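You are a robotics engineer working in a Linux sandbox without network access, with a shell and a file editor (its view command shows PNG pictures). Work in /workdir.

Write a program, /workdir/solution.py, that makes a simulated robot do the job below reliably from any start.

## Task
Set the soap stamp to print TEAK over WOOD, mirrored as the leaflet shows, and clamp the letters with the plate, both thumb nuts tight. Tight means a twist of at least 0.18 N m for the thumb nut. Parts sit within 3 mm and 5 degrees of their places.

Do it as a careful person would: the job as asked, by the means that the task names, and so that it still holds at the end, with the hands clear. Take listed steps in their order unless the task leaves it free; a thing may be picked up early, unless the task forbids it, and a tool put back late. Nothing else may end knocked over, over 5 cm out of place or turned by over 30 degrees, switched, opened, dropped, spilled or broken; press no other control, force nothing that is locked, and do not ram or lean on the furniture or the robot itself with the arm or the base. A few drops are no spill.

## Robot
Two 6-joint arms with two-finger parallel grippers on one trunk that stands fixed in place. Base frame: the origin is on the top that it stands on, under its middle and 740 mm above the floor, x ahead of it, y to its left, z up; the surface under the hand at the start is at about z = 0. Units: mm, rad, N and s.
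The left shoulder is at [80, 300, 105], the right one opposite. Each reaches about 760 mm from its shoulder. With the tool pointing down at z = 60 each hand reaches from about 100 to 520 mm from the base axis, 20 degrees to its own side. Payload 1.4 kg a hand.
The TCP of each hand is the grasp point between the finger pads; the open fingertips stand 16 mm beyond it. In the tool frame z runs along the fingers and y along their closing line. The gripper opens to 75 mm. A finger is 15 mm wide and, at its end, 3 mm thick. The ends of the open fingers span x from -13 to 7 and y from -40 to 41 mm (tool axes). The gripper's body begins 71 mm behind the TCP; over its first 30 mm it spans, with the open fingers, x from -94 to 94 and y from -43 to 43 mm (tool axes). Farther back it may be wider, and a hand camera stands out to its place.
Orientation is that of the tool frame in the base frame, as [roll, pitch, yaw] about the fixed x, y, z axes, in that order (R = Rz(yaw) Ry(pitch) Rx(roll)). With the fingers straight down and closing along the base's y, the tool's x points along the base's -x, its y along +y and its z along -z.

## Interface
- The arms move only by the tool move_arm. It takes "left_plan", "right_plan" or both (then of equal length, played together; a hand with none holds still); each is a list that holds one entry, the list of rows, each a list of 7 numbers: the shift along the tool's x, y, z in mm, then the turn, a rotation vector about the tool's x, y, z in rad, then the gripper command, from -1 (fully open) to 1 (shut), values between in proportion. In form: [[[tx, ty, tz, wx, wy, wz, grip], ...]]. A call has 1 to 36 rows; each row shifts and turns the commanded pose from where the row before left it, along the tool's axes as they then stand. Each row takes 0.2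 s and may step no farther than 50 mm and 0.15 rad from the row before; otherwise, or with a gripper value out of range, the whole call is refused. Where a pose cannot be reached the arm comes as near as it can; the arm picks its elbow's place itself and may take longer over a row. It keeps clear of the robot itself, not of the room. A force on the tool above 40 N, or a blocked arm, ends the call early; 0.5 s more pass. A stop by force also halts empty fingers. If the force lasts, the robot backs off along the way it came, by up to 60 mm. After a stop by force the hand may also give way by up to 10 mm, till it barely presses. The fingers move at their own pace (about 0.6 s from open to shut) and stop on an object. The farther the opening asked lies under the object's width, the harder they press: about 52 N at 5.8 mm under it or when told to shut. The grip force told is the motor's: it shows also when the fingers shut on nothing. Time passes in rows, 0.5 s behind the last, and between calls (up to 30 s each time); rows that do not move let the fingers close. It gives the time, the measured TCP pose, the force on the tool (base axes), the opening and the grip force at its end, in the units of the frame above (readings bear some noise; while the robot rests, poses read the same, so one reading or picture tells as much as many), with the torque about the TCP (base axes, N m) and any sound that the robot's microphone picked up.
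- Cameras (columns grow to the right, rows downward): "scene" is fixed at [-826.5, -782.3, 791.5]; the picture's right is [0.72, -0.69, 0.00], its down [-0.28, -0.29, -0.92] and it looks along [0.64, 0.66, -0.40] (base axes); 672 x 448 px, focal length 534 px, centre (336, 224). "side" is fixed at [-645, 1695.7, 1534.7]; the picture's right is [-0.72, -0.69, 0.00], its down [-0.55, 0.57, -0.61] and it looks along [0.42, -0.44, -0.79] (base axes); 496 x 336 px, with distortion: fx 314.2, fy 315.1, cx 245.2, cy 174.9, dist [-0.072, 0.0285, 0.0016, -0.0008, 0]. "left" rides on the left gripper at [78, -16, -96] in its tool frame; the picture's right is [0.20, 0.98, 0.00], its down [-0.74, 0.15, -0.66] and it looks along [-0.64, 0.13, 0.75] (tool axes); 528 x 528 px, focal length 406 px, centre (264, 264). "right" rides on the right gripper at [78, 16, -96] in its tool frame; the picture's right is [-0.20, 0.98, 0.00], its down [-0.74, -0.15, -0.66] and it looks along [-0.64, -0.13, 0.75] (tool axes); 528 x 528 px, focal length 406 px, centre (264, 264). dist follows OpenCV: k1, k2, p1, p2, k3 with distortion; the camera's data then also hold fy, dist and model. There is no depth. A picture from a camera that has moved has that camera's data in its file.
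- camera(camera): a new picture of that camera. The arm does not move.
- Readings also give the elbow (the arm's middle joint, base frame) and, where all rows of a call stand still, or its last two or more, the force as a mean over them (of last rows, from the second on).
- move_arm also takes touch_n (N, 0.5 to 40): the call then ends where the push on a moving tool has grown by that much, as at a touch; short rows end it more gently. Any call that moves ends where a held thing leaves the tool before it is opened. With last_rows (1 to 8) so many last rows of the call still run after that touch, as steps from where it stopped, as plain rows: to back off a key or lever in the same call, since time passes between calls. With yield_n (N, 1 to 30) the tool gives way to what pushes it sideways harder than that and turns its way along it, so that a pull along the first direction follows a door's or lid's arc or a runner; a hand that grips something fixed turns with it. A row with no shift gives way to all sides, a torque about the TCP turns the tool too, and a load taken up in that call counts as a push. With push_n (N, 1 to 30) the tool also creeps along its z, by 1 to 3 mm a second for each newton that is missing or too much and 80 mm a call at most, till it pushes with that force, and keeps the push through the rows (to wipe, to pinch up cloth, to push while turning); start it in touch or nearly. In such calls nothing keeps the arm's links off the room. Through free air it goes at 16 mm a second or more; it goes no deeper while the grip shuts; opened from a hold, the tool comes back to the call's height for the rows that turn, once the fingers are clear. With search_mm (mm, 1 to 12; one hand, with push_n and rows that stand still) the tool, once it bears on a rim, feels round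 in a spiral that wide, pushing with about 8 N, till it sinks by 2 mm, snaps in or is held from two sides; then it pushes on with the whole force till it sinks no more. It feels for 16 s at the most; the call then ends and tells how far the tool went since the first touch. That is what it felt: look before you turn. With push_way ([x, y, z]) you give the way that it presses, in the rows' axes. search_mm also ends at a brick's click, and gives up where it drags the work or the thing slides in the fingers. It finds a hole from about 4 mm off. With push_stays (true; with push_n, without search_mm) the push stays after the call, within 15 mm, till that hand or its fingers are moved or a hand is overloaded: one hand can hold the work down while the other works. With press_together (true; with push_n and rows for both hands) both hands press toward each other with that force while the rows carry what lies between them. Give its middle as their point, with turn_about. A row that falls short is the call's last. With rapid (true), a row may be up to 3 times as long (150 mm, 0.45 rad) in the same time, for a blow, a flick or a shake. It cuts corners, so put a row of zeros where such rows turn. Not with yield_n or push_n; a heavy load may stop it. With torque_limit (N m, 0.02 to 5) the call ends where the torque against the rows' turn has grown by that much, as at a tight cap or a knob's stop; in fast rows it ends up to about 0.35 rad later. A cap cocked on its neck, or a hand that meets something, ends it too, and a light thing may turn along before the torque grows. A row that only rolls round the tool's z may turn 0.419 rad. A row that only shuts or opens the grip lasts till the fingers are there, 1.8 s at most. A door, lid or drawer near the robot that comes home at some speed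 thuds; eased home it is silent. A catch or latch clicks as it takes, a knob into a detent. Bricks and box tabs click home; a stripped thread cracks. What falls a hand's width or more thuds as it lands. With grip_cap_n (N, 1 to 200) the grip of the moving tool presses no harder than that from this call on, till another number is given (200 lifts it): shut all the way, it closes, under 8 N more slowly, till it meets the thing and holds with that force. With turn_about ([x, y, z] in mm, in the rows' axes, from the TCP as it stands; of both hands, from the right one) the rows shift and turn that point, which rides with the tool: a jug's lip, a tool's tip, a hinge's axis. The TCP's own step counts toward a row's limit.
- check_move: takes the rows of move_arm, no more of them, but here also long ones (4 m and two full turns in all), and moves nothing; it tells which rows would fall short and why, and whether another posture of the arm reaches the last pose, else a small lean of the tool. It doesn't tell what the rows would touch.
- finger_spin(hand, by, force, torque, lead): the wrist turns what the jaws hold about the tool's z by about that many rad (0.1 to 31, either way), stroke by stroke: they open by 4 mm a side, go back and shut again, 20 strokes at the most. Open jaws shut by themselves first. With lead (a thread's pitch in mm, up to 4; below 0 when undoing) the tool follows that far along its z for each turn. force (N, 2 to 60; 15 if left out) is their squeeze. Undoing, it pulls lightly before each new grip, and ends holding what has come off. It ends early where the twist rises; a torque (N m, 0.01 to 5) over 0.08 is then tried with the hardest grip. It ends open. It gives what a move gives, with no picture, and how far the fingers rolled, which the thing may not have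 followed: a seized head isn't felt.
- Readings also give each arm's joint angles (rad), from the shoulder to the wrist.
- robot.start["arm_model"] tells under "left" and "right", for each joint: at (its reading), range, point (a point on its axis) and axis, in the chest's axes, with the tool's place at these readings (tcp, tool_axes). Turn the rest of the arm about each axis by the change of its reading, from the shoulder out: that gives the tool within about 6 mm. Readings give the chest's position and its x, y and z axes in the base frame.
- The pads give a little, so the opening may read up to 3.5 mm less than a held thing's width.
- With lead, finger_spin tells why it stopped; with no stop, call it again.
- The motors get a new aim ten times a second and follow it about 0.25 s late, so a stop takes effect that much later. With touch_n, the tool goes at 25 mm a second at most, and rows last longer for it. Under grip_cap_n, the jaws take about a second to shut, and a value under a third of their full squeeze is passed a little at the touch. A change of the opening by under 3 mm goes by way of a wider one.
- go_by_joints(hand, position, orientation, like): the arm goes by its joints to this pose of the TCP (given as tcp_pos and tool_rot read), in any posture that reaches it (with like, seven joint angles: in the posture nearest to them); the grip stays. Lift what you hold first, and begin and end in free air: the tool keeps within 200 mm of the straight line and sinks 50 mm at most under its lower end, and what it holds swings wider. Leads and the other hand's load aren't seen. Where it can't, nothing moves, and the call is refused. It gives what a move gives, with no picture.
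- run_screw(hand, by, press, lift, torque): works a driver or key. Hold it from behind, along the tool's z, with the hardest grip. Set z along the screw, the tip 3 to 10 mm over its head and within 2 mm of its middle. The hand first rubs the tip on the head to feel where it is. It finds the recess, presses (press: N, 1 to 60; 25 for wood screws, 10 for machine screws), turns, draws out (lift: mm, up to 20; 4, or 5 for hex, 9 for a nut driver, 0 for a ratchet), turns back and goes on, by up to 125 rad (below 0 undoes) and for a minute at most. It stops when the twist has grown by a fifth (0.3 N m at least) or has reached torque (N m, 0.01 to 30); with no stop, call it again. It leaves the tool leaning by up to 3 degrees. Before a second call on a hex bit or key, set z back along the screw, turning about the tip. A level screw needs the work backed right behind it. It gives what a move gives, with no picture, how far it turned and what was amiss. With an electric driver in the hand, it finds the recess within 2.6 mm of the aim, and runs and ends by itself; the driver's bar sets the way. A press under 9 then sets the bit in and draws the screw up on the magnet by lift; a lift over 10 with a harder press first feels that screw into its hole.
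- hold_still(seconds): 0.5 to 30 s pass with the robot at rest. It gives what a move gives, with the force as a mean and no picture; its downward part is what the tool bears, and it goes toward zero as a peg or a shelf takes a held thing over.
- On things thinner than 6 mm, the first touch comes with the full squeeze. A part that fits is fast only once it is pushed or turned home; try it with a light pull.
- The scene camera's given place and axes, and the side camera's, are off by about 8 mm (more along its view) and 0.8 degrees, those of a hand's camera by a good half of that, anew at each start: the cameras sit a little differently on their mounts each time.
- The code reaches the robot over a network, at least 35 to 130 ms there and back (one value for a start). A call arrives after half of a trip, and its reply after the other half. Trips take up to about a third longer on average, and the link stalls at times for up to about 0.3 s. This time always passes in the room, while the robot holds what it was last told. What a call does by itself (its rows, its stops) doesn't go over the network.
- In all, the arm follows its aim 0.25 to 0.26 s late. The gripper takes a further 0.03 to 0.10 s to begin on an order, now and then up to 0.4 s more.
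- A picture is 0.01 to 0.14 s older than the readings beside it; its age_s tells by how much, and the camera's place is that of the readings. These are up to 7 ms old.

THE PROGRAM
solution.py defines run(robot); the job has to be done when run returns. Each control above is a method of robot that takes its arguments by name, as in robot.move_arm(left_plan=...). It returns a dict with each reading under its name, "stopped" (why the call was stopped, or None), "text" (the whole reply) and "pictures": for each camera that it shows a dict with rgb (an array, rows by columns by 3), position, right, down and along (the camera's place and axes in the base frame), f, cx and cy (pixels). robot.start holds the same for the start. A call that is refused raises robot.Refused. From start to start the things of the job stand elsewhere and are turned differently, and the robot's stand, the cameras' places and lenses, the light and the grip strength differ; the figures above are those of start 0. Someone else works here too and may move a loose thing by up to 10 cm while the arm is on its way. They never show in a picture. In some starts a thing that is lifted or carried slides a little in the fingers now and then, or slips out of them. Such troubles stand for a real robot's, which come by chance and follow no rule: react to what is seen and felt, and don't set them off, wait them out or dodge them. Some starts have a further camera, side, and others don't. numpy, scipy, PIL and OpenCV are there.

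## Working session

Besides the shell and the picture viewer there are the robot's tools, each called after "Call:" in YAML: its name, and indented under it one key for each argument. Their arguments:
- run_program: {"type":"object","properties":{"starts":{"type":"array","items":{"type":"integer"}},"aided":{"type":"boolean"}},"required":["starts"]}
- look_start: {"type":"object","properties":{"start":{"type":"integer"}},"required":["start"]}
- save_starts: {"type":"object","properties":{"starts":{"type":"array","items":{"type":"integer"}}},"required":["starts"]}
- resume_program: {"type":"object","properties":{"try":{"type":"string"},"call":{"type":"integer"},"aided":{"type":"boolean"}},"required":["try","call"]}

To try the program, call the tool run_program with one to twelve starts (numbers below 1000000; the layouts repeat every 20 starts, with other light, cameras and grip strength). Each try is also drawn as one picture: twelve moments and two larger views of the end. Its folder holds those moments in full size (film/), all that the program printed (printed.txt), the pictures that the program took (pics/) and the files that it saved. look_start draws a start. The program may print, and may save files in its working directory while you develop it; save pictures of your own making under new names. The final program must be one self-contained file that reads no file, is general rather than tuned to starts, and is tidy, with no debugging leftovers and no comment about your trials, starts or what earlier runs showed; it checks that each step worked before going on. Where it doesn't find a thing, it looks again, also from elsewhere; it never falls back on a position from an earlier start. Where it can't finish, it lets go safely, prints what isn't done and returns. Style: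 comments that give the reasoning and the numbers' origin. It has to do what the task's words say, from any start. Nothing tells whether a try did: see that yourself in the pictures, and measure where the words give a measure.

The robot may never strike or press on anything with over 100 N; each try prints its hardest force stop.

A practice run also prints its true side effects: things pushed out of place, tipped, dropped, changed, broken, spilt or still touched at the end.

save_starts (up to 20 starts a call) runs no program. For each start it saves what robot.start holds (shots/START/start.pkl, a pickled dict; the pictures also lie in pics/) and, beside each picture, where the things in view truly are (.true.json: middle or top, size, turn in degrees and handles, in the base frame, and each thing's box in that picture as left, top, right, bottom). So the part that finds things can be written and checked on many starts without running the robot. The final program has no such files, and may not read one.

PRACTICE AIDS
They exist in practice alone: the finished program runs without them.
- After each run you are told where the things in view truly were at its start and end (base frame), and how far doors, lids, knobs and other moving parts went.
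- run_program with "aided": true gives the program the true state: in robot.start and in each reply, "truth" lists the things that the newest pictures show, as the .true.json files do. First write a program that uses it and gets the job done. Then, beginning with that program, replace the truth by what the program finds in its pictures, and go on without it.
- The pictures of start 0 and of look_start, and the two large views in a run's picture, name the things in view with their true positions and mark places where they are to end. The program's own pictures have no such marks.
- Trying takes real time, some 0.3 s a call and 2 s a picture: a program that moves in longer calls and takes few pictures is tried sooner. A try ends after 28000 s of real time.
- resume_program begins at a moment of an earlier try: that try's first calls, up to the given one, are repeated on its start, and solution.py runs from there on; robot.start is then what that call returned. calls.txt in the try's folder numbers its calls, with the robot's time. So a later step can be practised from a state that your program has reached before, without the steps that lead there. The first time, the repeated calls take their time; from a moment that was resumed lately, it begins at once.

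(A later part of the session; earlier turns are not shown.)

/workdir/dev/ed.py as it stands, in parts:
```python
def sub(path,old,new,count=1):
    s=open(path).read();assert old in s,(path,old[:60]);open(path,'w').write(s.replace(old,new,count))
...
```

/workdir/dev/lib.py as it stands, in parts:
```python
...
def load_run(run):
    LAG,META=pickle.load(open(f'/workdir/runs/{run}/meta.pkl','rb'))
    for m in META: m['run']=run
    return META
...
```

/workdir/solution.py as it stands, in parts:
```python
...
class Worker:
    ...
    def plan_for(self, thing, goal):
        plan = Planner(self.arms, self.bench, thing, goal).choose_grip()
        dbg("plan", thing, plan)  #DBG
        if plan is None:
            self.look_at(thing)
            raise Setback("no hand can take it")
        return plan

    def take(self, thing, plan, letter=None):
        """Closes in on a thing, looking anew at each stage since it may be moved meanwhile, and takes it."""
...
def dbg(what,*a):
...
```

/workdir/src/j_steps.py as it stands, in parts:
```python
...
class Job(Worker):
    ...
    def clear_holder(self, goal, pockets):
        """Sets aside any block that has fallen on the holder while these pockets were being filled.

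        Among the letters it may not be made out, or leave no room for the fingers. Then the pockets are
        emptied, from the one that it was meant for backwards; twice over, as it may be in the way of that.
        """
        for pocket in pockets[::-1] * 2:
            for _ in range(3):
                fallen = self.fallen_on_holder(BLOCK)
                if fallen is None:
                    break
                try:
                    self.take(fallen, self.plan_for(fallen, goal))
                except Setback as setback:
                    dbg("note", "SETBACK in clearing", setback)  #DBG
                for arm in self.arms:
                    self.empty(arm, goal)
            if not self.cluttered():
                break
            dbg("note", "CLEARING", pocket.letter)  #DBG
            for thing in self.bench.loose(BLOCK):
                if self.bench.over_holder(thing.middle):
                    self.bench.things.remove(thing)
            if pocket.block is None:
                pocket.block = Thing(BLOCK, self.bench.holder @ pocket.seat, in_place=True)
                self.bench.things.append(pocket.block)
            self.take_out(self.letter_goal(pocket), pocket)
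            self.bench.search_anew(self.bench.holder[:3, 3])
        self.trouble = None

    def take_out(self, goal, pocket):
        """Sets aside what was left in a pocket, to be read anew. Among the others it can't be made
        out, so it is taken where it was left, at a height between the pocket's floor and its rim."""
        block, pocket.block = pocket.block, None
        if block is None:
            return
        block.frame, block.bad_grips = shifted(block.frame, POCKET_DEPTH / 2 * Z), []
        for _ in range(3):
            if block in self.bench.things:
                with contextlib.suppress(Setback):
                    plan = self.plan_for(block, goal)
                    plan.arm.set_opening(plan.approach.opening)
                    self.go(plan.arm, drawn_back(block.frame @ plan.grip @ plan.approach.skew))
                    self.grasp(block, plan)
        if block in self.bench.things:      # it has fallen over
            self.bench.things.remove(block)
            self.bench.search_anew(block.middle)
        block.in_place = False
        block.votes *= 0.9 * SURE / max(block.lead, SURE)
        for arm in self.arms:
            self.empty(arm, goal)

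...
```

```bash
cd /workdir; cat > /tmp/e1.py <<'EOF'
exec(open('/workdir/dev/ed.py').read())
sub('src/j_steps.py','''                try:
                    self.take(fallen, self.plan_for(fallen, goal))
                except Setback as setback:
                    dbg("note", "SETBACK in clearing", setback)  #DBG
''','''                with contextlib.suppress(Setback):
                    self.take(fallen, self.plan_for(fallen, goal))
''')
EOF
python3 /tmp/e1.py; ./build.sh final; cp solution.py /tmp/final_032.py; rm -rf /tmp/src_032; cp -r src /tmp/src_032; cat src/f_bench.py; cat src/b_shapes.py | sed -n 1,161p
```

```text
built 0.8 s
# ----------------------------------------------------------------------------------------------
# What is known to lie on the bench
# ----------------------------------------------------------------------------------------------

def plain_to_see(rays):
    """Whether a part would be found along these rays to the camera: it is near enough, not seen
    too flat, and not from straight above, where it mirrors the lamp."""
    distance = np.linalg.norm(rays, axis=-1)
    steepness = unit(rays)[..., 2]
    return (distance < 370) & (np.cos(56 * DEG) < steepness) & (steepness < np.cos(14 * DEG))


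def hand_points(opening):
    """Points all over the hand (tool frame), each with the room that it needs in a fourth column.

    The room grows away from the fingertips, since the hand's tilt is only known to 2 degrees or so.
    """
    points = []
    sections = FINGER_SECTIONS[::-1]
    for z in (16, 13, 9, 5, 0, -6, -13, -21, -32, -45, -58):
        far, near, thick = (np.interp(z, sections[:, 0], sections[:, i]) for i in (1, 2, 3))
        points += [(x, sign * (opening / 2 + outwards), z, (16 - z) / 30) for sign in (-1, 1)
                   for x in np.linspace(far, near, 4 if z > -10 else 5) for outwards in (0, thick)]
    points += [(x, y, -71, 4) for x in np.linspace(-94, 94, 13) for y in np.linspace(-43, 43, 6)]
    points += [(x, y, z, 6) for x in (-94, -47, 0, 47, 98) for y in (-43, 0, 43) for z in (-101, -135)]
    points += [(*-WRIST_TO_TCP, 85)]        # the wrist, whose motor stands out
    return np.array(points)


def placed(tool, points):
    return np.c_[apply(tool, points[:, :3]), points[:, 3]]


def clearance(points):
    """Room between such points and the table."""
    return (points[:, 2] - points[:, 3]).min()


class Thing:
    """A block, a nut or the plate."""

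    def __init__(self, shape, frame, in_place=False):
        self.shape, self.frame, self.worth = shape, frame, 0.0
        self.votes = np.zeros((len(LETTERS), 4))        # for each letter at each quarter turn of the frame
        self.in_place = in_place    # put where it is to end
        self.looks = []             # poses of the tool from which it was looked at closely
        self.bad_grips = []         # arms and poses of the tool with which it could not be taken
        self.bad_spots = []         # places where it could not be set down

    @property
    def middle(self):
        return apply(self.frame, self.shape.middle)

    @property
    def upright(self):
        return self.frame[2, 2] > 0.97

    @property
    def letter(self):
        return LETTERS[self.votes.max(1).argmax()] if self.votes.any() else None

    @property
    def symmetric(self):
        return self.letter in ("O", "N", "I")

    @property
    def lead(self):
        """By how much its letter, this way round, leads all other readings."""
        rivals = self.votes.copy()
        rivals[self.votes.max(1).argmax(), ::2 if self.symmetric else 4] = 0
        return self.votes.max() - rivals.max()

    @property
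    def known(self):
        """A lying block shows its letter at such a slant that it may well be misread."""
        return self.shape is not BLOCK or self.upright and self.lead > SURE

    def absorb(self, sighting, newest_counts=False):
        """Takes over what a picture shows, where that is better than what was known."""
        count = {BLOCK: 4 if sighting.frame[2, 2] > 0.9 else 2, NUT: 12, PLATE: 2}[self.shape]
        twins = [spun(sighting.frame, 2 * np.pi * i / count) for i in range(count)]
        steps = int(np.argmin([norm(difference(self.frame, twin)[3:]) for twin in twins]))
        alike = norm(difference(self.frame, twins[steps])[3:]) < 0.5
        if newest_counts or sighting.worth > 0.9 * self.worth and (alike or sighting.merit > 0.6):
            self.frame, self.worth = twins[steps], sighting.worth
            self.votes *= alike
        elif not alike:
            return
        if self.shape is BLOCK:
            # Older votes fade, so that good views can overrule them.
            self.votes *= 1 - 0.1 * min(sighting.votes.max(), 2)
            self.votes += np.roll(sighting.votes, -steps * 4 // count, 1)
            best = self.votes[self.votes.max(1).argmax()]
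            quarter = int((best[:2] + best[2:] if self.symmetric else best).argmax())
            self.frame, self.votes = spun(self.frame, quarter * np.pi / 2), np.roll(self.votes, -quarter, 1)


class Bench:
    """The fixtures, placed by the holder's frame, and the loose things among them."""

    def __init__(self):
        self.holder, self.things = None, []
        # Boxes, as frame and half sizes, and how far they are padded. The robot refuses to bring a
        # hand within 70 mm of the axis of an arm's base.
        self.fixtures = [(pose(), (56, 56, 100), 0), (pose(-75 * X), (45, 35, 600), 0)]      # the mast
        self.fixtures += [(pose(base * (1, 1, 0)), (0, 0, 100), 76) for base in BASE.values()]
        # The places to search: all within the arms' reach.
        self.cells = np.array([(x, y, 20.0) for x in range(80, 720, 30) for y in range(-540, 541, 30)
                               if np.hypot(x - 60, abs(y) - 300) < 680])
        self.wanting = np.ones(len(self.cells), int)        # in how many more pictures each is to be seen
        self.last_loss = np.array([350.0, 0, 0])            # a search spreads from here

    def search_anew(self, around=None):
        room = self.obstacles(fixtures_only=True)
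        self.wanting = np.array([int(room(np.r_[cell + 20 * Z, 0][None]) > 8) for cell in self.cells])
        if around is not None:
            # What is lost mostly lies close by, but may be hidden or washed out in any one picture.
            self.last_loss = around
            self.wanting[np.linalg.norm((self.cells - around)[:, :2], axis=1) < 130] *= 2
        for thing in self.things:
            thing.looks = thing.looks[-1:]

    def set_holder(self, frame):
        self.holder = frame
        self.leaflet = frame @ pose((0, LEAFLET_Y, -HOLDER_TOP), turn(-LEAFLET_LEAN * X))
        length, depth, height = HOLDER_SIZE
        slope = LEAFLET_HEIGHT / np.cos(LEAFLET_LEAN)
        boxes = [((0, BOARD_Y, -HOLDER_TOP), (BOARD_SIZE[0] / 2, BOARD_SIZE[1] / 2, BOARD_TOP)),
                 (-height * Z, (length / 2, depth / 2, height)),
                 (-height * Z, (length / 2 + 12, 22, 7)), (-height * Z, (52, depth / 2 + 12, 7)),      # its stops
                 ((0, LEAFLET_Y + 100, -HOLDER_TOP), (LEAFLET_WIDTH / 2, 100, 4)),     # the leaflet's foot
                 ((0, LEAFLET_Y + 140, 0), (130, 60, 120)),                            # and its prop
                 ((0, WALL_Y + 100, 0), (2000, 100, 2000))]
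        for side in (-1, 1):
            boxes += [(side * STUD_X * X, (3, 3, STUD_TOP)),
                      ((side * RESTS_X, RESTS_Y, -HOLDER_TOP), (6, 46, RESTS_TOP))]
        self.fixtures[4:] = [(frame @ pose(middle), half, 0) for middle, half in boxes]
        self.fixtures += [(self.leaflet @ pose((0, 4, slope / 2)), (LEAFLET_WIDTH / 2, 4, slope / 2), 6)]

    @property
    def on_rests(self):
        return self.holder @ pose((0, RESTS_Y, RESTS_TOP - HOLDER_TOP))

    def ground_at(self, point, thing=None):
        """Height of what a thing would rest on there."""
        for plate in self.all(PLATE):
            inside = PLATE.corners.max(0) - np.abs(apply(inverse(plate.frame), point))
            if plate is not thing and inside[:2].min() > 4:
                return plate.frame[2, 3] + PLATE_SIZE[2]
        x, y, _ = apply(inverse(self.holder), point)
        if abs(x) < HOLDER_SIZE[0] / 2 - 4 and abs(y) < HOLDER_SIZE[1] / 2 - 4:
            return HOLDER_TOP
        return BOARD_TOP if self.inside_board(point) > 0 else 0.0

    def settled(self, thing, ray=-Z):
        """A loose thing's frame, brought to the ground along a ray if it was seen near it."""
        gap = apply(thing.frame, thing.shape.corners)[:, 2].min() - self.ground_at(thing.middle, thing)
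        return shifted(thing.frame, ray * gap / max(-ray[2], 0.5) * (abs(gap) < 6 and not thing.in_place))

    def over_holder(self, points):
        """Whether a part there would lie on the holder, or lean on it."""
        return (np.abs(apply(inverse(self.holder), points)[..., :2]) < np.array(HOLDER_SIZE[:2]) / 2 + 6).all(-1)

    def inside_board(self, point):
        return (np.array(BOARD_SIZE) / 2 - np.abs(apply(inverse(self.holder), point)[:2] - (0, BOARD_Y))).min()

    def all(self, shape):
        return [thing for thing in self.things if thing.shape is shape]

    def loose(self, shape):
        return [thing for thing in self.all(shape) if not thing.in_place]

    def obstacles(self, ignoring=None, fixtures_only=False):
        """Returns a function that gives the least room left round points of four columns."""
        boxes = [(*box, False) for box in self.fixtures]
        for thing in self.things:
            if thing is not ignoring and not fixtures_only:
                solids = thing.shape.solids if thing.shape is BLOCK else [thing.shape.corners]
                frame = self.settled(thing)
                boxes += [(frame @ pose((solid.max(0) + solid.min(0)) / 2), np.ptp(solid, axis=0) / 2, 0.3,
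                           not thing.in_place) for solid in solids]
        frames, halves, paddings, loose = (np.array(column, float) for column in zip(*boxes))
        into = np.linalg.inv(frames)[:, :3]

        def room(points):
            middle = points[:, :3].mean(0)
            extent = np.linalg.norm(points[:, :3] - middle, axis=1).max() + points[:, 3].max() + 30
            near = (np.abs(into[..., :3] @ middle + into[..., 3]) - halves).max(1) - paddings < extent
            beyond = np.abs(into[near, :, :3] @ points[:, :3].T + into[near, :, 3:]) - halves[near, :, None]
            distance = np.linalg.norm(np.maximum(beyond, 0), axis=1) + np.minimum(beyond.max(1), 0)
            # Under the hand's body a loose thing is out of the camera's sight, so it gets twice the room.
            distance -= paddings[near, None] + loose[near, None] * np.minimum(points[:, 3], 5)
            return (np.minimum(distance.min(0, initial=np.inf), points[:, 2]) - points[:, 3]).min()

        return room

    def behind_leaflet(self, eye, points):
        eye, points = apply(inverse(self.leaflet), eye), apply(inverse(self.leaflet), np.atleast_2d(points))
        crossing = eye + (points - eye) * eye[1] / np.minimum(eye[1] - points[:, 1:2], -1e-6)
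        return (points[:, 1] > -5) & (np.abs(crossing[:, 0]) < LEAFLET_WIDTH / 2 + 15)

    def take_in(self, shot, view, target=None):
        """Brings the things up to date with a picture. Returns whether it shows the target."""
        shown = self.update(shot, view, BLOCK, target) + self.update(shot, view, NUT, target)
        if target in self.loose(PLATE) or not self.all(PLATE):
            shown += self.update_plate(shot, view)
        self.wanting -= (shot.look_up(shot.well_inside(view & (glare(shot.rgb) < 0.5)), shot.pixel_of(self.cells))
                         & ~self.behind_leaflet(shot.camera[:3, 3], self.cells)
                         & plain_to_see(shot.camera[:3, 3] - self.cells))
        return target in shown

    def update_plate(self, shot, view):
        view = view & (shot.cover([(shot.seen_from_here(thing.frame), BLOCK) for thing in self.all(BLOCK)], 3) == 0)
        sighting = find_plate(shot, view, [plate.frame for plate in self.all(PLATE)])
        if sighting is None:
            return []
        if not self.all(PLATE):
            self.things.append(Thing(PLATE, sighting.frame))
        self.all(PLATE)[0].absorb(sighting, True)
        return self.all(PLATE)

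    def sightings(self, shot, view, shape, target):
        """The loose blocks, or nuts, in a picture, best first. The target is first sought where it was."""
        eye, taken = shot.camera[:3, 3], [thing for thing in self.all(shape) if thing.in_place]
        expected = [sight(shot, shape, self.settled(thing, unit(thing.middle - eye)), view)
                    for thing in self.loose(shape) if thing is target]
        expected = [sighting for sighting in expected if sighting.share > 0.55 and sighting.in_view > 0.5]
        taken += [sighting for sighting in expected if sighting.share > 0.75]
        rest = view & (shot.cover([(shot.seen_from_here(one.frame), shape) for one in taken], 13) == 0)
        others = [sighting for sighting in find_parts(shot, shape, rest, self.ground_at)
                  if not self.behind_leaflet(eye, sighting.middle)[0]
                  and all(norm(one.middle - sighting.middle) > 15 for one in taken)]
        for sighting in expected:
            rivals = [other for other in others if norm(other.middle - sighting.middle) < 15]
            if all(rival.share < sighting.share + 0.12 for rival in rivals):
                return [sighting] + sorted(set(others) - set(rivals), key=lambda other: -other.worth)
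        return sorted(others, key=lambda other: -other.worth)

    def update(self, shot, view, shape, target):
        """Matches the blocks, or the nuts, in a picture to the known ones. Returns those that it shows well."""
        unseen, shown = self.loose(shape), []
        for sighting in self.sightings(shot, view, shape, target):
            thing = min(unseen, key=lambda one: norm(one.middle - sighting.middle), default=None)
            # Errors of the camera's pose grow with the distance; so did those of the earlier sighting.
            if thing is None or norm(thing.middle - sighting.middle) > 14 + 0.04 * sighting.distance:
                crowded = any(norm(one.middle - sighting.middle) < 16 for one in self.all(shape))
                if sighting.merit < 0.6 or sighting.in_view < 0.6 or crowded:
                    continue
                thing = Thing(shape, sighting.frame)
                self.things.append(thing)
            else:
                unseen.remove(thing)
            shown += [thing] * (sighting.share > 0.55)
            thing.absorb(sighting, thing is target and thing in shown)
        self.forget_missing(shot, view, unseen)
        return shown

    def forget_missing(self, shot, view, things):
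        """Drops things whose place is in plain view and shows nothing of their colour."""
        for thing in things:
            frame = shot.seen_from_here(thing.frame)
            place = view & (shot.paint(shot.blank(), frame, thing.shape.solids) > 0)
            whole = shot.look_up(view, shot.project(frame, thing.shape.edges[:, :3])).mean() > 0.85
            if whole and place.any() and norm(frame[:3, 3]) < 340:
                if (evidence_of(shot, thing.shape.colour, view)[place] > -0.1).mean() < 0.1:
                    self.things.remove(thing)
                    if thing.known or thing.looks:
                        self.search_anew(thing.middle)

    def free_spots(self, thing):
        """Frames in which a thing can be set down: flat and empty, on the board or close beside it."""
        if thing.shape is PLATE:
            return np.array([self.on_rests, spun(self.on_rests, np.pi)])
        room = self.obstacles(thing)
        spots = [np.r_[cell[:2], self.ground_at(cell)] for cell in self.cells[self.cells[:, 0] < 480]
                 if abs(self.inside_board(cell)) > 24 and self.inside_board(cell) > -90
                 and all(norm((cell - bad)[:2]) > 45 for bad in thing.bad_spots)]
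        disc = np.vstack([(0, 0), polygon(0, 0, 16, 6), polygon(0, 0, 32, 14)])
        ring = np.array([(x, y, z, 0) for x, y in disc for z in (6, 14)])
        return np.array([lying_flat(*spot, yaw * DEG) for spot in spots
                         if spot[2] <= BOARD_TOP and room(ring + np.r_[spot, 0]) > 2.5 for yaw in range(0, 360, 15)])


# ----------------------------------------------------------------------------------------------
# The parts. All sizes were measured in hand-camera pictures.
# The holder's frame lies in the middle of its top face: x to the reader's right, y towards the
# leaflet. A block's frame lies in the middle of its sole, y towards the top of its letter. The
# frames of the plate and of a nut lie in the middle of the underside.
# ----------------------------------------------------------------------------------------------

BOARD_TOP, BOARD_SIZE, BOARD_Y = 9.0, (850.0, 300.0), -30.0
HOLDER_TOP, HOLDER_SIZE = 24.2, (184.0, 72.0, 15.2)
POCKET_SIZE, POCKET_DEPTH, PITCH, ROW_Y = (15.8, 20.8), 7.0, 18.0, 17.0
STUD_X, STUD_TOP = 74.0, 15.0
BODY, BODY_TOP, FOOT, FOOT_TOP, LETTER_SIZE, LETTER_TOP = 15.0, 32.0, 20.0, 7.0, 12.0, 34.5
ROUNDING = 0.6          # by so much their rounded edges make blocks and plate look slimmer
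PLATE_SIZE, WINDOW_SIZE, HOLE = (180.0, 58.0, 5.0), (71.8, 16.6), 7.3
PLATE_SEAT = 1.0        # the plate lies on the blocks' feet
RESTS_X, RESTS_Y, RESTS_TOP = 54.0, -115.0, 19.0
NUT_RADIUS, NUT_HEIGHT, COLLAR_RADIUS, COLLAR_HEIGHT, BORE = 14.0, 16.0, 8.0, 5.0, 6.0
FLAT, NUT_WIDTH = 30 * DEG, 27.0        # a nut's wheel has twelve flats
NUT_OPENING = 36.0      # the fingers pass round the wheel, and clear of the letters
TIGHT = 0.35            # N m: twice what is asked, since torques are only reckoned from the motors
THREAD = 1.0            # mm a turn: the studs are M6
NUT_TURNS = 6 * 2 * np.pi               # a nut slips 3 mm onto its stud, and is then 6 mm over the plate
LEAFLET_Y, LEAFLET_WIDTH, LEAFLET_HEIGHT, LEAFLET_LEAN = 138.0, 420.0, 265.0, 28 * DEG
WALL_Y = 335.0

# Mirrored, each word runs from right to left, and the first word lies in the far row. This is
# also the order of the leaflet's steps.
SLOTS = [(letter, (1.5 - place) * PITCH, row * ROW_Y)
         for word, row in (("TEAK", 1), ("WOOD", -1)) for place, letter in enumerate(word)]

OUTLINE, RIM = range(2)             # kinds of edge: convex, or round an opening


def rectangle(x, y, width, depth):
    return [(x + i * width / 2, y + j * depth / 2) for i, j in ((-1, -1), (1, -1), (1, 1), (-1, 1))]


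def polygon(x, y, radius, corners):
    angles = np.arange(corners) * 2 * np.pi / corners
    return np.c_[x + radius * np.cos(angles), y + radius * np.sin(angles)]


def circle(radius, z):
    return np.c_[polygon(0, 0, radius, 24), np.full(24, z)]


def prism_corners(outline, low, high):
    return np.array([(*corner, z) for z in (low, high) for corner in outline])


class Shape:
    """A part made of upright prisms, with points along its edges for matching it to pictures.

    Extras are further prisms of it, whose own edges don't show clearly.
    """

    def __init__(self, colour, prisms, openings=(), step=2.0, extras=()):
        self.colour = colour
        self.solids = [prism_corners(*prism) for prism in prisms]
        self.bulk = self.solids + [prism_corners(*prism) for prism in extras]
        self.planes = [np.unique(ConvexHull(solid).equations.round(5), axis=0) for solid in self.bulk]
        self.corners = np.vstack(self.bulk)
        self.middle = (self.corners.min(0) + self.corners.max(0)) / 2
        # It rests on those faces of its hull over which its middle lies.
        hull = np.unique(ConvexHull(self.corners).equations.round(5), axis=0)
        feet = self.middle - hull[:, :3] * (hull @ np.r_[self.middle, 1])[:, None]
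        self.ups = -hull[(feet @ hull[:, :3].T + hull[:, 3] < 0.01).all(1), :3]
        rows = []
        for outline, low, high in prisms:
            rows += self._ring(outline, high, Z, OUTLINE, step) + self._ring(outline, low, -Z, OUTLINE, step)
            normals = self._normals(outline)
            for i, corner in enumerate(outline):
                rows += self._line((*corner, low), (*corner, high), normals[i - 1], normals[i], OUTLINE, step)
        for outline, z in openings:
            rows += self._ring(outline, z, Z, RIM, step)
        self.edges = np.array(rows)
        # Where one prism stands on another, the edges between them are no part of the outline.
        below = self.edges[:, :3] + 0.2 * self.edges[:, 6:9] - 0.2 * self.edges[:, 9:12]
        self.edges = self.edges[~self.contains(below) | (self.edges[:, 12] == RIM)]

    @staticmethod
    def _normals(outline):
        along = unit(np.roll(outline, -1, 0) - np.array(outline))
        return np.c_[along[:, 1], -along[:, 0], np.zeros(len(along))]

    def _ring(self, outline, z, face, kind, step):
        walls = self._normals(outline) * (-1 if kind == RIM else 1)
        return [row for i, wall in enumerate(walls) for row in self._line(
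            (*outline[i], z), (*outline[(i + 1) % len(walls)], z), face, wall, kind, step)]

    @staticmethod
    def _line(start, end, face, other_face, kind, step):
        """Rows of point, direction, the normals of both faces and kind; none right at a corner."""
        start, end = np.array(start, float), np.array(end, float)
        length = norm(end - start)
        count, spare = max(1, round(length / step)), min(0.6, 0.2 * length)
        places = spare + (np.arange(count) + 0.5) / count * (length - 2 * spare)
        return [np.r_[start + unit(end - start) * place, unit(end - start), face, other_face, kind]
                for place in places]

    def levelled(self, frame, within=np.inf):
        """The frame turned to the nearest way of resting, unless that moves a corner by more than so many mm."""
        axis = np.cross(frame[:3, :3] @ self.ups[(self.ups @ frame[2, :3]).argmax()], Z)
        level = turn_about(apply(frame, self.middle), unit(axis) * np.arcsin(norm(axis))) @ frame
        return level if np.abs(apply(level, self.corners) - apply(frame, self.corners)).max() < within else frame

    def grounded(self, frame):
        return shifted(frame, -apply(frame, self.corners)[:, 2].min() * Z)

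    def resting(self, up):
        """The frame in which it rests over the origin with this side up."""
        return self.grounded(pose(rotation=turn(unit(np.cross(up, Z)) * np.arccos(up[2]))) @ pose(-self.middle))

    def leans(self, frame):
        return (self.ups @ frame[2, :3]).max() < np.cos(DEG)

    def contains(self, points):
        return np.any([(points @ p[:, :3].T + p[:, 3] < 0).all(1) for p in self.planes], axis=0)

    def meets(self, eye, points, beyond=False):
        """Whether the rays from the eye enter the part before these points (or at all)."""
        hit = np.zeros(len(points), bool)
        for planes in self.planes:
            start = planes[:, :3] @ eye + planes[:, 3] + 0.05
            rate = (points - eye) @ planes[:, :3].T
            crossing = -start / np.where(np.abs(rate) < 1e-9, 1e-9, rate)
            enters = np.where(rate < 0, crossing, 0).max(1)
            leaves = np.where(rate >= 0, crossing, np.inf).min(1)
            hit |= (enters < leaves) & (beyond | (enters < 0.997))
        return hit


def holder_shape():
    length, depth, height = HOLDER_SIZE
    shape = Shape("blue", [(rectangle(0, 0, length, depth), -height, 0)],
                  [(rectangle(x, y, *POCKET_SIZE), 0) for _, x, y in SLOTS], step=3.5)
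    # Wooden stops hide the middle of each side up to 8.5 mm under the top face.
    edges = shape.edges
    behind_stop = (edges[:, 8] < -0.5) & ((np.abs(edges[:, 0]) < 54) | (np.abs(edges[:, 1]) < 23))
    edges[behind_stop, :3] += 0.5 * edges[behind_stop, 9:12] + (height - 8.5) * Z
    return shape


def plate_shape():
    length, depth, height = PLATE_SIZE
    openings = [(outline, height) for side in (-1, 1) for outline in (
        rectangle(0, side * ROW_Y, *WINDOW_SIZE), polygon(side * STUD_X, 0, HOLE / 2, 12))]
    return Shape("steel", [(rectangle(0, 0, length - ROUNDING, depth - ROUNDING), 0, height)], openings, step=3.0)


HOLDER = holder_shape()
PLATE = plate_shape()
BLOCK = Shape("brass", [(rectangle(0, 0, BODY - ROUNDING, FOOT - ROUNDING), 0.2, FOOT_TOP),
                        (rectangle(0, 0, BODY - ROUNDING, BODY - ROUNDING), FOOT_TOP, BODY_TOP)], step=1.6,
              extras=[(rectangle(0, 0, LETTER_SIZE, LETTER_SIZE), BODY_TOP + 0.2, LETTER_TOP)])
# A nut is a red wheel on a steel collar, which the wheel hides from above.
NUT = Shape("red", [(polygon(0, 0, NUT_RADIUS, 12), COLLAR_HEIGHT, NUT_HEIGHT)],
            [(polygon(0, 0, BORE / 2, 12), NUT_HEIGHT)], step=2.4,
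            extras=[(polygon(0, 0, COLLAR_RADIUS, 8), 0, COLLAR_HEIGHT - 0.2)])
```

```bash
cd /workdir; cat dev/lib.py; cat /tmp/s2.py; python3 - <<'EOF'
import pickle
exec(open('/workdir/dev/lib.py').read())
ms=list(load_run('031_start186'))
for m in ms[28:40]:
    print(m['pic'],[t for t in m['truth'] if 'T' in t['name'].split() ])
EOF
```

```text
import glob,pickle,time,sys
for _f in sorted(glob.glob('/workdir/src/[a-z]_*.py')): exec(compile(open(_f).read(),_f,'exec'))
np.set_printoptions(precision=2,suppress=True,linewidth=170)
def big(shot,k=2): return cv2.resize(np.clip(shot.rgb[:,:,::-1],0,255).astype('u1'),None,fx=k,fy=k,interpolation=cv2.INTER_CUBIC)
def overlay(im,shot,shape,frame,k=2,view=None,r=14):
    m=match_edges(shot,shape,frame,shot.open_view() if view is None else view,2,True)
    if m is None: return im
    u=shot.project(frame,m[0]);res=((m[1]-u)*m[2]).sum(1)
    for p,e in zip(u,res): cv2.circle(im,tuple(np.round(((p+.5)*k-.5)*16).astype(int)),r,(0,255,0) if abs(e)<.9 else (0,0,255),-1,cv2.LINE_AA,4)
    return im
def cropat(im,u,h,k): return cv2.getRectSubPix(im,(h*k,h*k),(float((u[0]+.5)*k),float((u[1]+.5)*k)))[::-1,::-1].copy()
def mont(ims,cols,path='/workdir/pics/m.png'):
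    h,w=ims[0].shape[:2];M=np.zeros((-(-len(ims)//cols)*h,cols*w,3),'u1')
    for k,i in enumerate(ims): M[k//cols*h:k//cols*h+h,k%cols*w:k%cols*w+w]=i if i.ndim==3 else i[...,None]
    cv2.imwrite(path,M)
def label(im,t): cv2.putText(im,t,(2,12),0,.4,(0,255,255),1);return im
import json
from PIL import Image
def load_run(run):
    LAG,META=pickle.load(open(f'/workdir/runs/{run}/meta.pkl','rb'))
    for m in META: m['run']=run
    return META
def load_shot(m,final=None):
    P=sorted([p for p in glob.glob(f"/workdir/runs/{m['run']}/pics/*.png") if not p.split('/')[-1].startswith('000')],key=lambda p:int(p.split('/')[-1].split('_')[0]))
    f=P[m['pic']-1];c=json.load(open(f[:-3]+'json'));c['rgb']=np.array(Image.open(f).convert('RGB'))
    k=final or m
    s=Shot(c,m['side'],m['opening'],k['white']);s.hand=k['hand'];s.camera=m['camera'];s.joints=backward(s.side,s.reading@inverse(MOUNT[s.side]));return s
class FakeRobot:
    class Refused(Exception): pass
    def __init__(s): s.start=pickle.load(open('/workdir/shots/0/start.pkl','rb'))
_SH={'brass':BLOCK,'red':NUT,'steel':PLATE}
def job_at(m):
    "A Job as it stood at a picture of a run (errors as usual unless a state is given)"
    j=Job(FakeRobot());j.bench.set_holder(m['holder'])
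    for c,f,l,ip in m['things']:
        t=Thing(_SH[c],f);t.in_place=ip;j.bench.things.append(t)
        if l: t.votes[LETTERS.index(l),0]=3
    a=[a for a in j.arms if a.side==m['side']][0];a.hand=m['hand'];a.width=m['opening']
    a.reading=a.aim=forward(a.side,a.joints_for(m['camera']@m['hand']))
    return j,a
def load_state(path):
    S=pickle.load(open(path,'rb'));j=Job(FakeRobot())
    def th(d):
        t=Thing(_SH[d['shape']],d['frame']);t.__dict__.update({**d,'shape':t.shape});return t
    j.bench.__dict__.update({**S['bench'],'things':[th(d) for d in S['bench']['things']]});j.bench.set_holder(j.bench.holder)
    for a,d in zip(j.arms,S['arms']):
        s=Shot.__new__(Shot);s.__dict__.update(d['open_shot']);a.__dict__.update({**d,'open_shot':s,'held':d['held'] and th(d['held'])})
    return j,S['truth']
def true_layout(s):
    tr=[]
    for c in ('scene','side','left','right'):
        try: t=json.load(open(f'/workdir/shots/{s}/pics/000_{c}.true.json'))
        except FileNotFoundError: continue
        for x in (t if isinstance(t,list) else t['things']):
            if not any(y['name']==x['name'] and y['centre']==x['centre'] for y in tr): tr.append(x)
    return tr
def true_job(s,seed=None,flip=0):
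    tr=true_layout(s);j=Job(FakeRobot());h=[t for t in tr if t['name']=='type holder'][0]
    j.bench.set_holder(lying_flat(*h['centre'][:2],HOLDER_TOP,h['yaw']*DEG));rng=np.random.default_rng(seed)
    for a in j.arms:
        if seed is not None: a.errors=USUAL_ERRORS+ERROR_SPREADS*rng.normal(size=18)*np.r_[[.8]*6,[.5]*12]
        a.open_shot=Shot(j.robot.start['pictures'][a.side],a.side,75,np.ones(3))
    for t in tr:
        n=t['name'];sh=BLOCK if 'block' in n else NUT if 'nut' in n else PLATE if 'plate' in n else None
        if sh is None: continue
        R=turn(t['yaw']*DEG*Z)@turn((1-2*flip)*t['tilt']*DEG*(Y if t['tilt']==90 else X))
        f=pose(np.array(t['centre'])-R@sh.middle,R)
        low=apply(f,sh.corners)[:,2].min();f[2,3]+=(t['foot_top_z'][0] if t['tilt']<5 else max(t['foot_top_z'][0],j.bench.ground_at(f[:3,3]) if sh is BLOCK else 0))-low
        th=Thing(sh,f);th.worth=.004
        if sh is BLOCK: th.votes[LETTERS.index(n[7].upper()),0]=3
        j.bench.things.append(th)
    j.bench.search_anew();return j

def job_of(run,pic):
    "Job as at a picture, with the calibration of the survey"
    j,truth=load_state(f'/workdir/runs/{run}/state_survey.pkl');m=[m for m in load_run(run) if m['pic']==pic][0]
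    j.bench.things=[]
    for c,f,l,ip in m['things']:
        t=Thing(_SH[c],f);t.in_place=ip;t.worth=.004;j.bench.things.append(t)
        if l: t.votes[LETTERS.index(l),0]=3
    a=[a for a in j.arms if a.side==m['side']][0];a.width=m['opening'];a.reading=a.aim=forward(a.side,a.joints_for(m['camera']@m['hand']))
    if m['held']: a.held=Thing(_SH[m['held']],a.tool@inverse(m['grip']));a.grip=a.first_grip=m['grip']
    return j,a,m
def th(t): return f"{t.shape.colour} {t.letter} {t.lead:.2f} {t.middle.round()} yaw {yaw_of(t.frame)/DEG:.0f} tilt {np.arccos(np.clip(t.frame[2,2],-1,1))/DEG:.0f}"
def dbg(*a):pass
exec(open('/workdir/dev/lib.py').read())
for pic in range(72,83):
    j,a,m=job_of('030_start163',pic);b=j.bench
    t=min(b.loose(BLOCK),key=lambda t:norm(t.middle[:2]-(528,-10)));t0=time.time()
    p=Planner(j.arms,b,t,j.letter_goal(j.pockets[2])).choose_grip()
    print(pic,th(t),p and (p.arm.side,kind_of_grip(BLOCK,p.grip).width,p.approach.opening,p.approach.room,(turn_vector(p.approach.skew)/DEG).round(),apply(p.grip,PAD).round(1),(t.frame@p.grip)[:3,2].round(2)),'%.1fs'%(time.time()-t0))
29 []
30 []
31 []
32 []
33 []
34 []
35 []
36 []
37 []
38 []
39 []
40 []
```

```bash
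cd /workdir; python3 - <<'EOF'
exec(open('/workdir/dev/lib.py').read())
for run,c in (('031_start186',(521,-48)),('030_start163',(528,-10))):
    ms=list(load_run(run));seen=set()
    for m in ms:
        for t in m['truth']:
            if 'block' in t['name'] and np.hypot(t['centre'][0]-c[0],t['centre'][1]-c[1])<40:
                k=str(t['centre'])
                if k not in seen: seen.add(k);print(run,m['pic'],{a:b for a,b in t.items() if a!='box'})
    print([t for t in ms[0]['truth'] if t['name']=='type holder'])
EOF
sed -n 1,294p src/h_plan.py
```

```text
031_start186 31 {'name': 'letter t block', 'centre': [521.0, -48.0, 16.0], 'size': [15.0, 20.0, 34.0], 'yaw': 0.0, 'tilt': 126, 'foot_top_z': [-1.0, 32.0]}
[{'name': 'type holder', 'centre': [397.0, -30.0, 24.0], 'size': [184.0, 72.0, 30.0], 'yaw': -90.0, 'tilt': 0, 'foot_top_z': [9.0, 39.0]}]
030_start163 1 {'name': 'letter a block', 'centre': [502.0, 5.0, 26.0], 'size': [15.0, 20.0, 34.0], 'yaw': -171.0, 'tilt': 0, 'foot_top_z': [9.0, 44.0]}
030_start163 37 {'name': 'letter a block', 'centre': [502.0, 5.0, 36.0], 'size': [15.0, 20.0, 34.0], 'yaw': -171.0, 'tilt': 0, 'foot_top_z': [19.0, 54.0]}
030_start163 38 {'name': 'letter a block', 'centre': [522.0, 7.0, 16.0], 'size': [15.0, 20.0, 34.0], 'yaw': 0.0, 'tilt': 97, 'foot_top_z': [6.0, 26.0]}
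[{'name': 'type holder', 'centre': [397.0, -30.0, 24.0], 'size': [184.0, 72.0, 30.0], 'yaw': -90.0, 'tilt': 0, 'foot_top_z': [9.0, 39.0]}]
# ----------------------------------------------------------------------------------------------
# Choosing grips, places to change the grip, and points of view
# ----------------------------------------------------------------------------------------------

STRAIGHT = 18.0         # mm that the hand comes straight along its fingers

# How the hand comes to a grip: turned off it by a skew, how wide open, and with what room to spare.
Approach = collections.namedtuple("Approach", "skew opening room")
# How a thing is to be taken; direct tells whether that grip can bring it to its goal.
Plan = collections.namedtuple("Plan", "arm grip approach direct")


class Grips:
    """The ways to hold a shape: poses of the tool in its frame, and how much each is disliked."""

    def __init__(self, shape, width, frames, pitches, places):
        """The fingers come down in one of the frames, closing along its y and pitched about that.

        The places are those of the pads' middle, as (aside, height); the first is the best.
        """
        self.shape, self.width, self.opening = shape, width, width + 13
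        self.points = hand_points(self.opening)
        pitches = sorted({sign * pitch for sign in (-1, 1) for pitch in pitches})
        choices = list(itertools.product(frames, pitches, places))
        self.places_each = len(places)
        self.dislike = np.array([abs(pitch) / 40 + np.abs(np.subtract(place, places[0])) @ (0.1, 0.2)
                                 for _, pitch, place in choices])
        self.poses = np.array([frame @ pose((aside, 0, height), turn(pitch * DEG * Y) @ DOWN) @ pose(-PAD)
                               for frame, pitch, (aside, height) in choices])
        if width == BODY:
            self.poses = np.array([shifted(grip, min(self.too_near_foot(grip), 6) * Z) for grip in self.poses])
            self.dislike[[self.too_near_foot(grip) > 3 for grip in self.poses]] = np.inf
        self.standing = np.array([self.can_stand(grip) for grip in self.poses])
        # Where there is no room otherwise, the fingers come less wide, or askew, as a small part turns
        # into line when they close; at the last, their tips may brush the ground.
        self.approaches = [Approach(pose(), self.opening, 1.2), Approach(pose(), width + 7, 1.2)]
        if shape is not PLATE:
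            skews = sorted(itertools.product((0, -15, 15, -25, 25, -34, 34), [0], (0, -22, 22)), key=norm)[1:]
            self.approaches += [Approach(turn_about(PAD, np.array(skew) * DEG), width + 16, 1.2) for skew in skews]
        self.approaches += [Approach(pose(), width + 8, room) for room in (-1, -2.5)]

    def too_near_foot(self, grip):
        """Across its foot a block is wider than its body, so there the fingers are to keep 7.5 mm off the foot."""
        x, _, z = apply(grip, self.points[:, :3]).T
        gap = np.hypot(np.maximum(np.abs(x) - BODY / 2, 0), np.maximum(z - FOOT_TOP, 0)).min()
        return max(7.5 - gap, 0) * abs(grip[1, 1])

    def over_spot(self, grip, up=Z):
        """The tool's pose, over a spot, that lets the part come to rest with this side up.

        Tilted by over 40 degrees the hand's body would meet the ground. So the part may be let go
        on an edge, leaning by up to 0.7 of the angle at which it would topple the other way.
        """
        shape, rest = self.shape, self.shape.resting(up)
        axis = unit(np.cross((rest @ grip)[:3, 2], -Z))
        sole = np.split(shape.solids[0], 2)[0] - shape.middle
        toppling = np.arctan2((sole @ np.cross(axis, Z)).max(), -sole[0, 2]) if up[2] > 0.9 else 24 * DEG
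        lean = np.clip(np.arccos(np.clip(-grip[:3, 2] @ up, -1, 1)) - 38 * DEG, 0, 0.7 * toppling)
        return shape.grounded(pose(rotation=turn(axis * lean)) @ rest) @ grip

    def can_stand(self, grip):
        return grip[2, 2] < 0.2 and clearance(placed(self.over_spot(grip), self.points)) > 1.2

    def best_holds(self, arm, costs, count):
        """So many holds of least cost, as (arm, grip, cost), each with another turn of the tool."""
        best = costs.reshape(-1, self.places_each).argmin(1) + np.arange(0, len(costs), self.places_each)
        return [(arm, self.poses[i], costs[i]) for i in sorted(best, key=costs.item)[:count] if costs[i] < np.inf]


def spins(step, first=0):
    return [spun(pose(), yaw * DEG) for yaw in range(first, 360, step)]


# The tips go 12 mm down a block, 9 mm down a nut's wheel, across two of its flats, and 2.5 mm past
# the plate's underside, unless it lies on the board.
GRIPS = {BLOCK: Grips(BLOCK, BODY, spins(90), (0, 8, 16, 24, 34, 44, 50, 56, 62, 72, 84, 96, 110, 125, 140),
                      [(aside, 25) for aside in (0, -3, 3, -5.5, 5.5)] + [(aside, 17) for aside in (0, -4, 4)]),
         NUT: Grips(NUT, NUT_WIDTH, spins(30, 15), (0, 8, 16, 28, 40, 52, 66, 78, 90, 110, 140, 150),
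                    [(1.5, 12), (0, 6)]),
         PLATE: Grips(PLATE, PLATE_SIZE[1], spins(180), (0, 8, 16), [(0, 2.5), (-8, 2.5), (8, 2.5), (0, 6.5)])}
# A block that has fallen against a wall is taken by its ends or by its foot, and laid where there is room.
BY_ENDS = Grips(BLOCK, LETTER_TOP, [side @ pose(LETTER_TOP / 2 * Z, turn(np.pi / 2 * X)) @ half
                                    for side in spins(90) for half in spins(180)],
                (0, 8, 16, 24, 34, 44, 54), [(0, 0), (0, 3), (-4, 1), (4, 1)])
ALONG_FOOT, ACROSS_FOOT = (Grips(BLOCK, width, spins(180, yaw), (90, 100, 110, 125, 140),
                                 [(aside, FOOT_TOP / 2) for aside in (0, -3, 3)])
                           for width, yaw in ((FOOT, 0), (BODY, 90)))


def kind_of_grip(shape, grip):
    if shape is BLOCK and abs(grip[2, 1]) > 0.9:
        return BY_ENDS
    return ALONG_FOOT if shape is BLOCK and abs(grip[1, 1]) > 0.9 and apply(grip, PAD)[2] < 10 else GRIPS[shape]


def strain(arm, tools, ways):
    """Cost of coming near the joints' limits at these poses, or on the way in; infinite beyond them.

    Each of the ways makes the poses on the way from the poses at its end.
    """
    margin = np.min([arm.margin(tools)] + [arm.margin(way(tools)) for way in ways], axis=0)
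    return np.where((margin > SAFE_MARGIN) & arm.keeps_off_robot(tools), 8 * np.maximum(0.2 - margin, 0), np.inf)


def drawn_back(tools):
    return tools @ pose(-STRAIGHT * Z)


def moved_by(offset):
    return lambda tools: pose(offset) @ tools


def crowding(room, points, tool, ways, needed=1.2):
    """Cost of the hand's coming near other things at this pose or on the way in."""
    least = np.inf
    for there in [tool] + [way(tool) for way in ways]:
        least = min(least, room(placed(there, points)))
        if least < needed:
            return np.inf
    return 0.4 * max(0, 5 - least)


def turning_range(arm, tools, axis):
    """How far the wrist gets round an upright axis from these poses, and 9 mm lower: back, and clockwise."""
    step, ends = 2.5 * DEG, []
    for way in (-1, 1):
        turns = np.array([turn_about(axis, -way * i * step * Z) for i in range(1, 96)])
        free = np.isfinite(strain(arm, turns @ tools[..., None, :, :], [moved_by(-9 * Z)]))
        ends.append(way * step * np.cumprod(free, -1).sum(-1))
    return ends


class Goal:
    """Where a part is to end: frames that are as good as one another, and the way in to them."""

    def __init__(self, frames, ways, width, opening, steepest, dislike=lambda arm, tools: 0):
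        self.frames, self.ways, self.opening, self.steepest = frames, ways, opening, steepest
        self.points = np.vstack([hand_points(width), hand_points(opening)])     # holding it, and letting go
        self.dislike = dislike      # any further cost of an arm's poses there

    def costs(self, arm, room, grips):
        """For each of these grips, the cost of the best frame and which one that is."""
        tools = np.array(self.frames)[:, None] @ grips
        costs = strain(arm, tools, self.ways) + np.where(-grips[:, 2, 2] > np.cos(self.steepest), 0, np.inf)
        costs[np.isfinite(costs)] += self.dislike(arm, tools[np.isfinite(costs)])
        best = costs.argmin(0)
        costs = costs.min(0)
        for i in np.flatnonzero(np.isfinite(costs)):
            costs[i] += crowding(room, self.points, tools[best[i], i], self.ways)
        return costs, best


class Planner:
    """Plans one carry of a thing: to its goal, or to a spot from which that is nearer."""

    CHANGE = 3.0        # the cost of setting a thing down and taking it anew

    def __init__(self, arms, bench, thing, goal):
        self.arms, self.bench, self.thing, self.goal = arms, bench, thing, goal
        self.grips, self.room = GRIPS[thing.shape], bench.obstacles(thing)
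        self.finals = {arm: goal.costs(arm, self.room, self.grips.poses)[0] + self.grips.dislike for arm in arms}

    def pick_costs(self, arm, grips, approach):
        frame = self.bench.settled(self.thing)
        tools, points = frame @ grips.poses @ approach.skew, hand_points(approach.opening)
        if self.thing.in_place:     # the closing fingers are not to catch its neighbours
            points = np.vstack([points, hand_points(grips.width + 3)])
        downwards = -tools[:, 2, 2]
        costs = strain(arm, tools, [drawn_back]) + np.where(downwards > 0.5, 0.5 * (1 - downwards), np.inf)
        for i in np.flatnonzero(np.isfinite(costs)):
            costs[i] += crowding(self.room, points, tools[i], [drawn_back], approach.room)
        for side, bad in self.thing.bad_grips:
            alike = np.einsum("nij,ij->n", tools[:, :3, :3], bad[:3, :3]) > 2.9
            costs += 2.5 * alike * (side == arm.side and norm(bad[:3, 3] - frame[:3, 3]) < 50)
        # The more often it has failed, the more the choice is left to chance, so that it differs.
        failures = len(self.thing.bad_grips)
        return costs + np.random.default_rng(failures).uniform(0, 0.6 * failures, len(costs))

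    def choose_grip(self):
        """A plan, or None where no hand can take the thing."""
        kinds = [self.grips] + [BY_ENDS, ACROSS_FOOT, ALONG_FOOT] * (self.thing.shape is BLOCK)
        # Any kind of grip is better than brushing the ground.
        for grips, approach in sorted(((grips, approach) for grips in kinds for approach in grips.approaches),
                                      key=lambda choice: -choice[1].room):
            picks = {arm: self.pick_costs(arm, grips, approach) for arm in self.arms}
            totals = {arm: picks[arm] + (self.finals[arm] if grips is self.grips else np.inf) for arm in self.arms}
            arm = min(self.arms, key=lambda one: totals[one].min())
            if totals[arm].min() > self.CHANGE:
                cost, hold, _ = self.choose_spot([hold for one in self.arms
                                                  for hold in grips.best_holds(one, picks[one] + grips.dislike, 30)])
                if cost + self.CHANGE < totals[arm].min():
                    return Plan(*hold[:2], approach, False)
            if np.isfinite(totals[arm].min()):
                return Plan(arm, grips.poses[totals[arm].argmin()], approach, True)
        return None

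    def onward(self, frames, grip_costs, count):
        """For a thing at each of these frames, the cost of taking it again and the tool's pose for that.

        So many of each arm's cheapest grips are tried.
        """
        holds = [hold for arm in self.arms for hold in self.grips.best_holds(arm, grip_costs[arm], count)]
        if not holds:
            return np.full(len(frames), np.inf), frames
        costs = np.array([strain(arm, frames @ grip, [drawn_back]) + cost for arm, grip, cost in holds])
        return costs.min(0), frames @ np.array([grip for _, grip, _ in holds])[costs.argmin(0)]

    def choose_spot(self, holds):
        """The least cost of setting the thing down from one of these holds, that hold, and the tool's pose."""
        best, grips, spots = (np.inf, None, None), self.grips, self.bench.free_spots(self.thing)
        if not (holds and len(spots)):
            return best
        held = kind_of_grip(self.thing.shape, holds[0][1])
        costs, next_tools = self.onward(spots, self.finals, 6)
        # Where the goal can't be reached from a spot, a spot near one from which it can is the next best.
        good = np.unique(spots[np.isfinite(costs), :3, 3], axis=0)
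        remote = np.linalg.norm(spots[:, None, :3, 3] - good, axis=-1).min(1, initial=900) / 50
        endings = [(grips.over_spot(hold[1]), hold, np.minimum(costs, 3 * self.CHANGE + remote), costs, next_tools)
                   for hold in holds if held.can_stand(hold[1])]
        if not (self.thing.upright and endings):
            # It may also be laid on its side, turned so that a slanting grip can stand it up.
            sides = [up for up in grips.shape.ups if abs(up[2]) < 0.3]
            nearest = [np.argmin(np.array(sides) @ grip[:3, 2]) for _, grip, _ in holds] if sides else []
            for i in set(nearest):
                lying = grips.shape.resting(sides[i])
                slanting = [0 if stands and clearance(placed(lying @ grip, grips.points)) > 2.5 else np.inf
                            for grip, stands in zip(grips.poses, grips.standing)] + grips.dislike
                costs, next_tools = self.onward(spots @ lying, dict.fromkeys(self.arms, slanting), 4)
                rest = costs + 5 * self.CHANGE + remote
                endings += [(grips.over_spot(hold[1], sides[i]), hold, rest, costs, next_tools)
                            for hold, side in zip(holds, nearest) if side == i]
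        detour = np.linalg.norm(spots[:, :3, 3] - self.goal.frames[0][:3, 3], axis=1) / 400
        ways = [drawn_back, moved_by(15 * Z)]
        totals = np.array([cost + strain(arm, spots @ over_spot, ways) + rest + detour
                           for over_spot, (arm, _, cost), rest, _, _ in endings])
        # Crowding is slow to work out and only adds to the cost, so the cheapest are tried first.
        for flat in np.argsort(totals, axis=None)[:4000]:
            if totals.flat[flat] >= best[0]:
                break
            (over_spot, hold, _, costs, next_tools), i = endings[flat // len(spots)], flat % len(spots)
            total = totals.flat[flat] + crowding(self.room, held.points, spots[i] @ over_spot, ways)
            if total + costs[i] < np.inf:
                total += crowding(self.room, grips.points, next_tools[i], [drawn_back])
            if total < best[0]:
                best = total, hold, spots[i] @ over_spot
        return best


# Poses of the tool that have the origin in view, a little under the fingertips in the picture.
VIEWS = {side: np.array([
    pose(rotation=turn(yaw * DEG * Z) @ turn(-tilt * DEG * Y) @ turn(lean * DEG * X) @ DOWN)
    @ pose(-MOUNT[side][:3, 3] - distance * np.array([-np.sin(24 * DEG), 0, np.cos(24 * DEG)]))
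    for yaw in range(0, 360, 15) for tilt in (-30, -15, 0, 15, 30, 45) for lean in (-20, 0, 20)
    for distance in (200, 235, 280, 340)]) for side in HANDED}


def choose_view(arms, bench, point, earlier, slants, normal=Z, searching=False):
    """An arm and a pose for a look at a point: close, unlike the earlier poses, and within a range
    of degrees from the normal. Seen from straight above, a flat face may mirror the lamp.

    In a search it is rather the pose that shows most of what has not been searched.
    """
    options = []
    for arm in arms:
        tools = pose(point) @ VIEWS[arm.side]
        cameras = tools @ inverse(arm.hand)
        rays = cameras[:, :3, 3] - point
        slant = np.degrees(np.arccos(np.clip(unit(rays) @ normal, -1, 1)))
        costs = (strain(arm, tools, []) + np.abs(slant - np.clip(slant, *slants)) / 8
                 + 0.25 * np.abs(arm.joints_for(tools) - arm.joints).max(1)
                 + np.where(tools[:, 2, 3] > TRAVEL_HEIGHT + 18, 0, np.inf))
        costs += -3 * newly_seen(arm, bench, cameras) if searching else np.linalg.norm(rays, axis=1) / 100
        for other in earlier:
            costs += 3 * np.exp(2.5 * (np.einsum("nij,ij->n", tools[:, :3, :3], other[:3, :3]) - 3)
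                                - ((tools - other)[:, :3, 3] ** 2).sum(1) / 200 ** 2)
        options += [(costs[i], arm, tools[i]) for i in np.argsort(costs)[:150] if np.isfinite(costs[i])]
    room, points = bench.obstacles(), hand_points(FULL_OPENING)
    for _, arm, tool in sorted(options, key=lambda option: option[0]):
        if (room(placed(tool, points)) > 15
                and not bench.behind_leaflet((tool @ inverse(arm.hand))[:3, 3], point)[0]):
            return arm, tool
    return None, None


def newly_seen(arm, bench, cameras):
    """For each pose of the camera, how many unsearched cells it shows, as a share of the most."""
    rays = cameras[:, None, :3, 3] - bench.cells[bench.wanting > 0]
    shot = arm.open_shot
    pixels = shot.project(np.eye(4), np.einsum("nci,nij->ncj", -rays, cameras[:, :3, :3]).reshape(-1, 3))
    shown = shot.look_up(shot.well_inside(shot.open_view()), pixels).reshape(rays.shape[:2])
    counts = (shown & plain_to_see(rays)).sum(1)
    return counts / max(counts.max(), 1)
```

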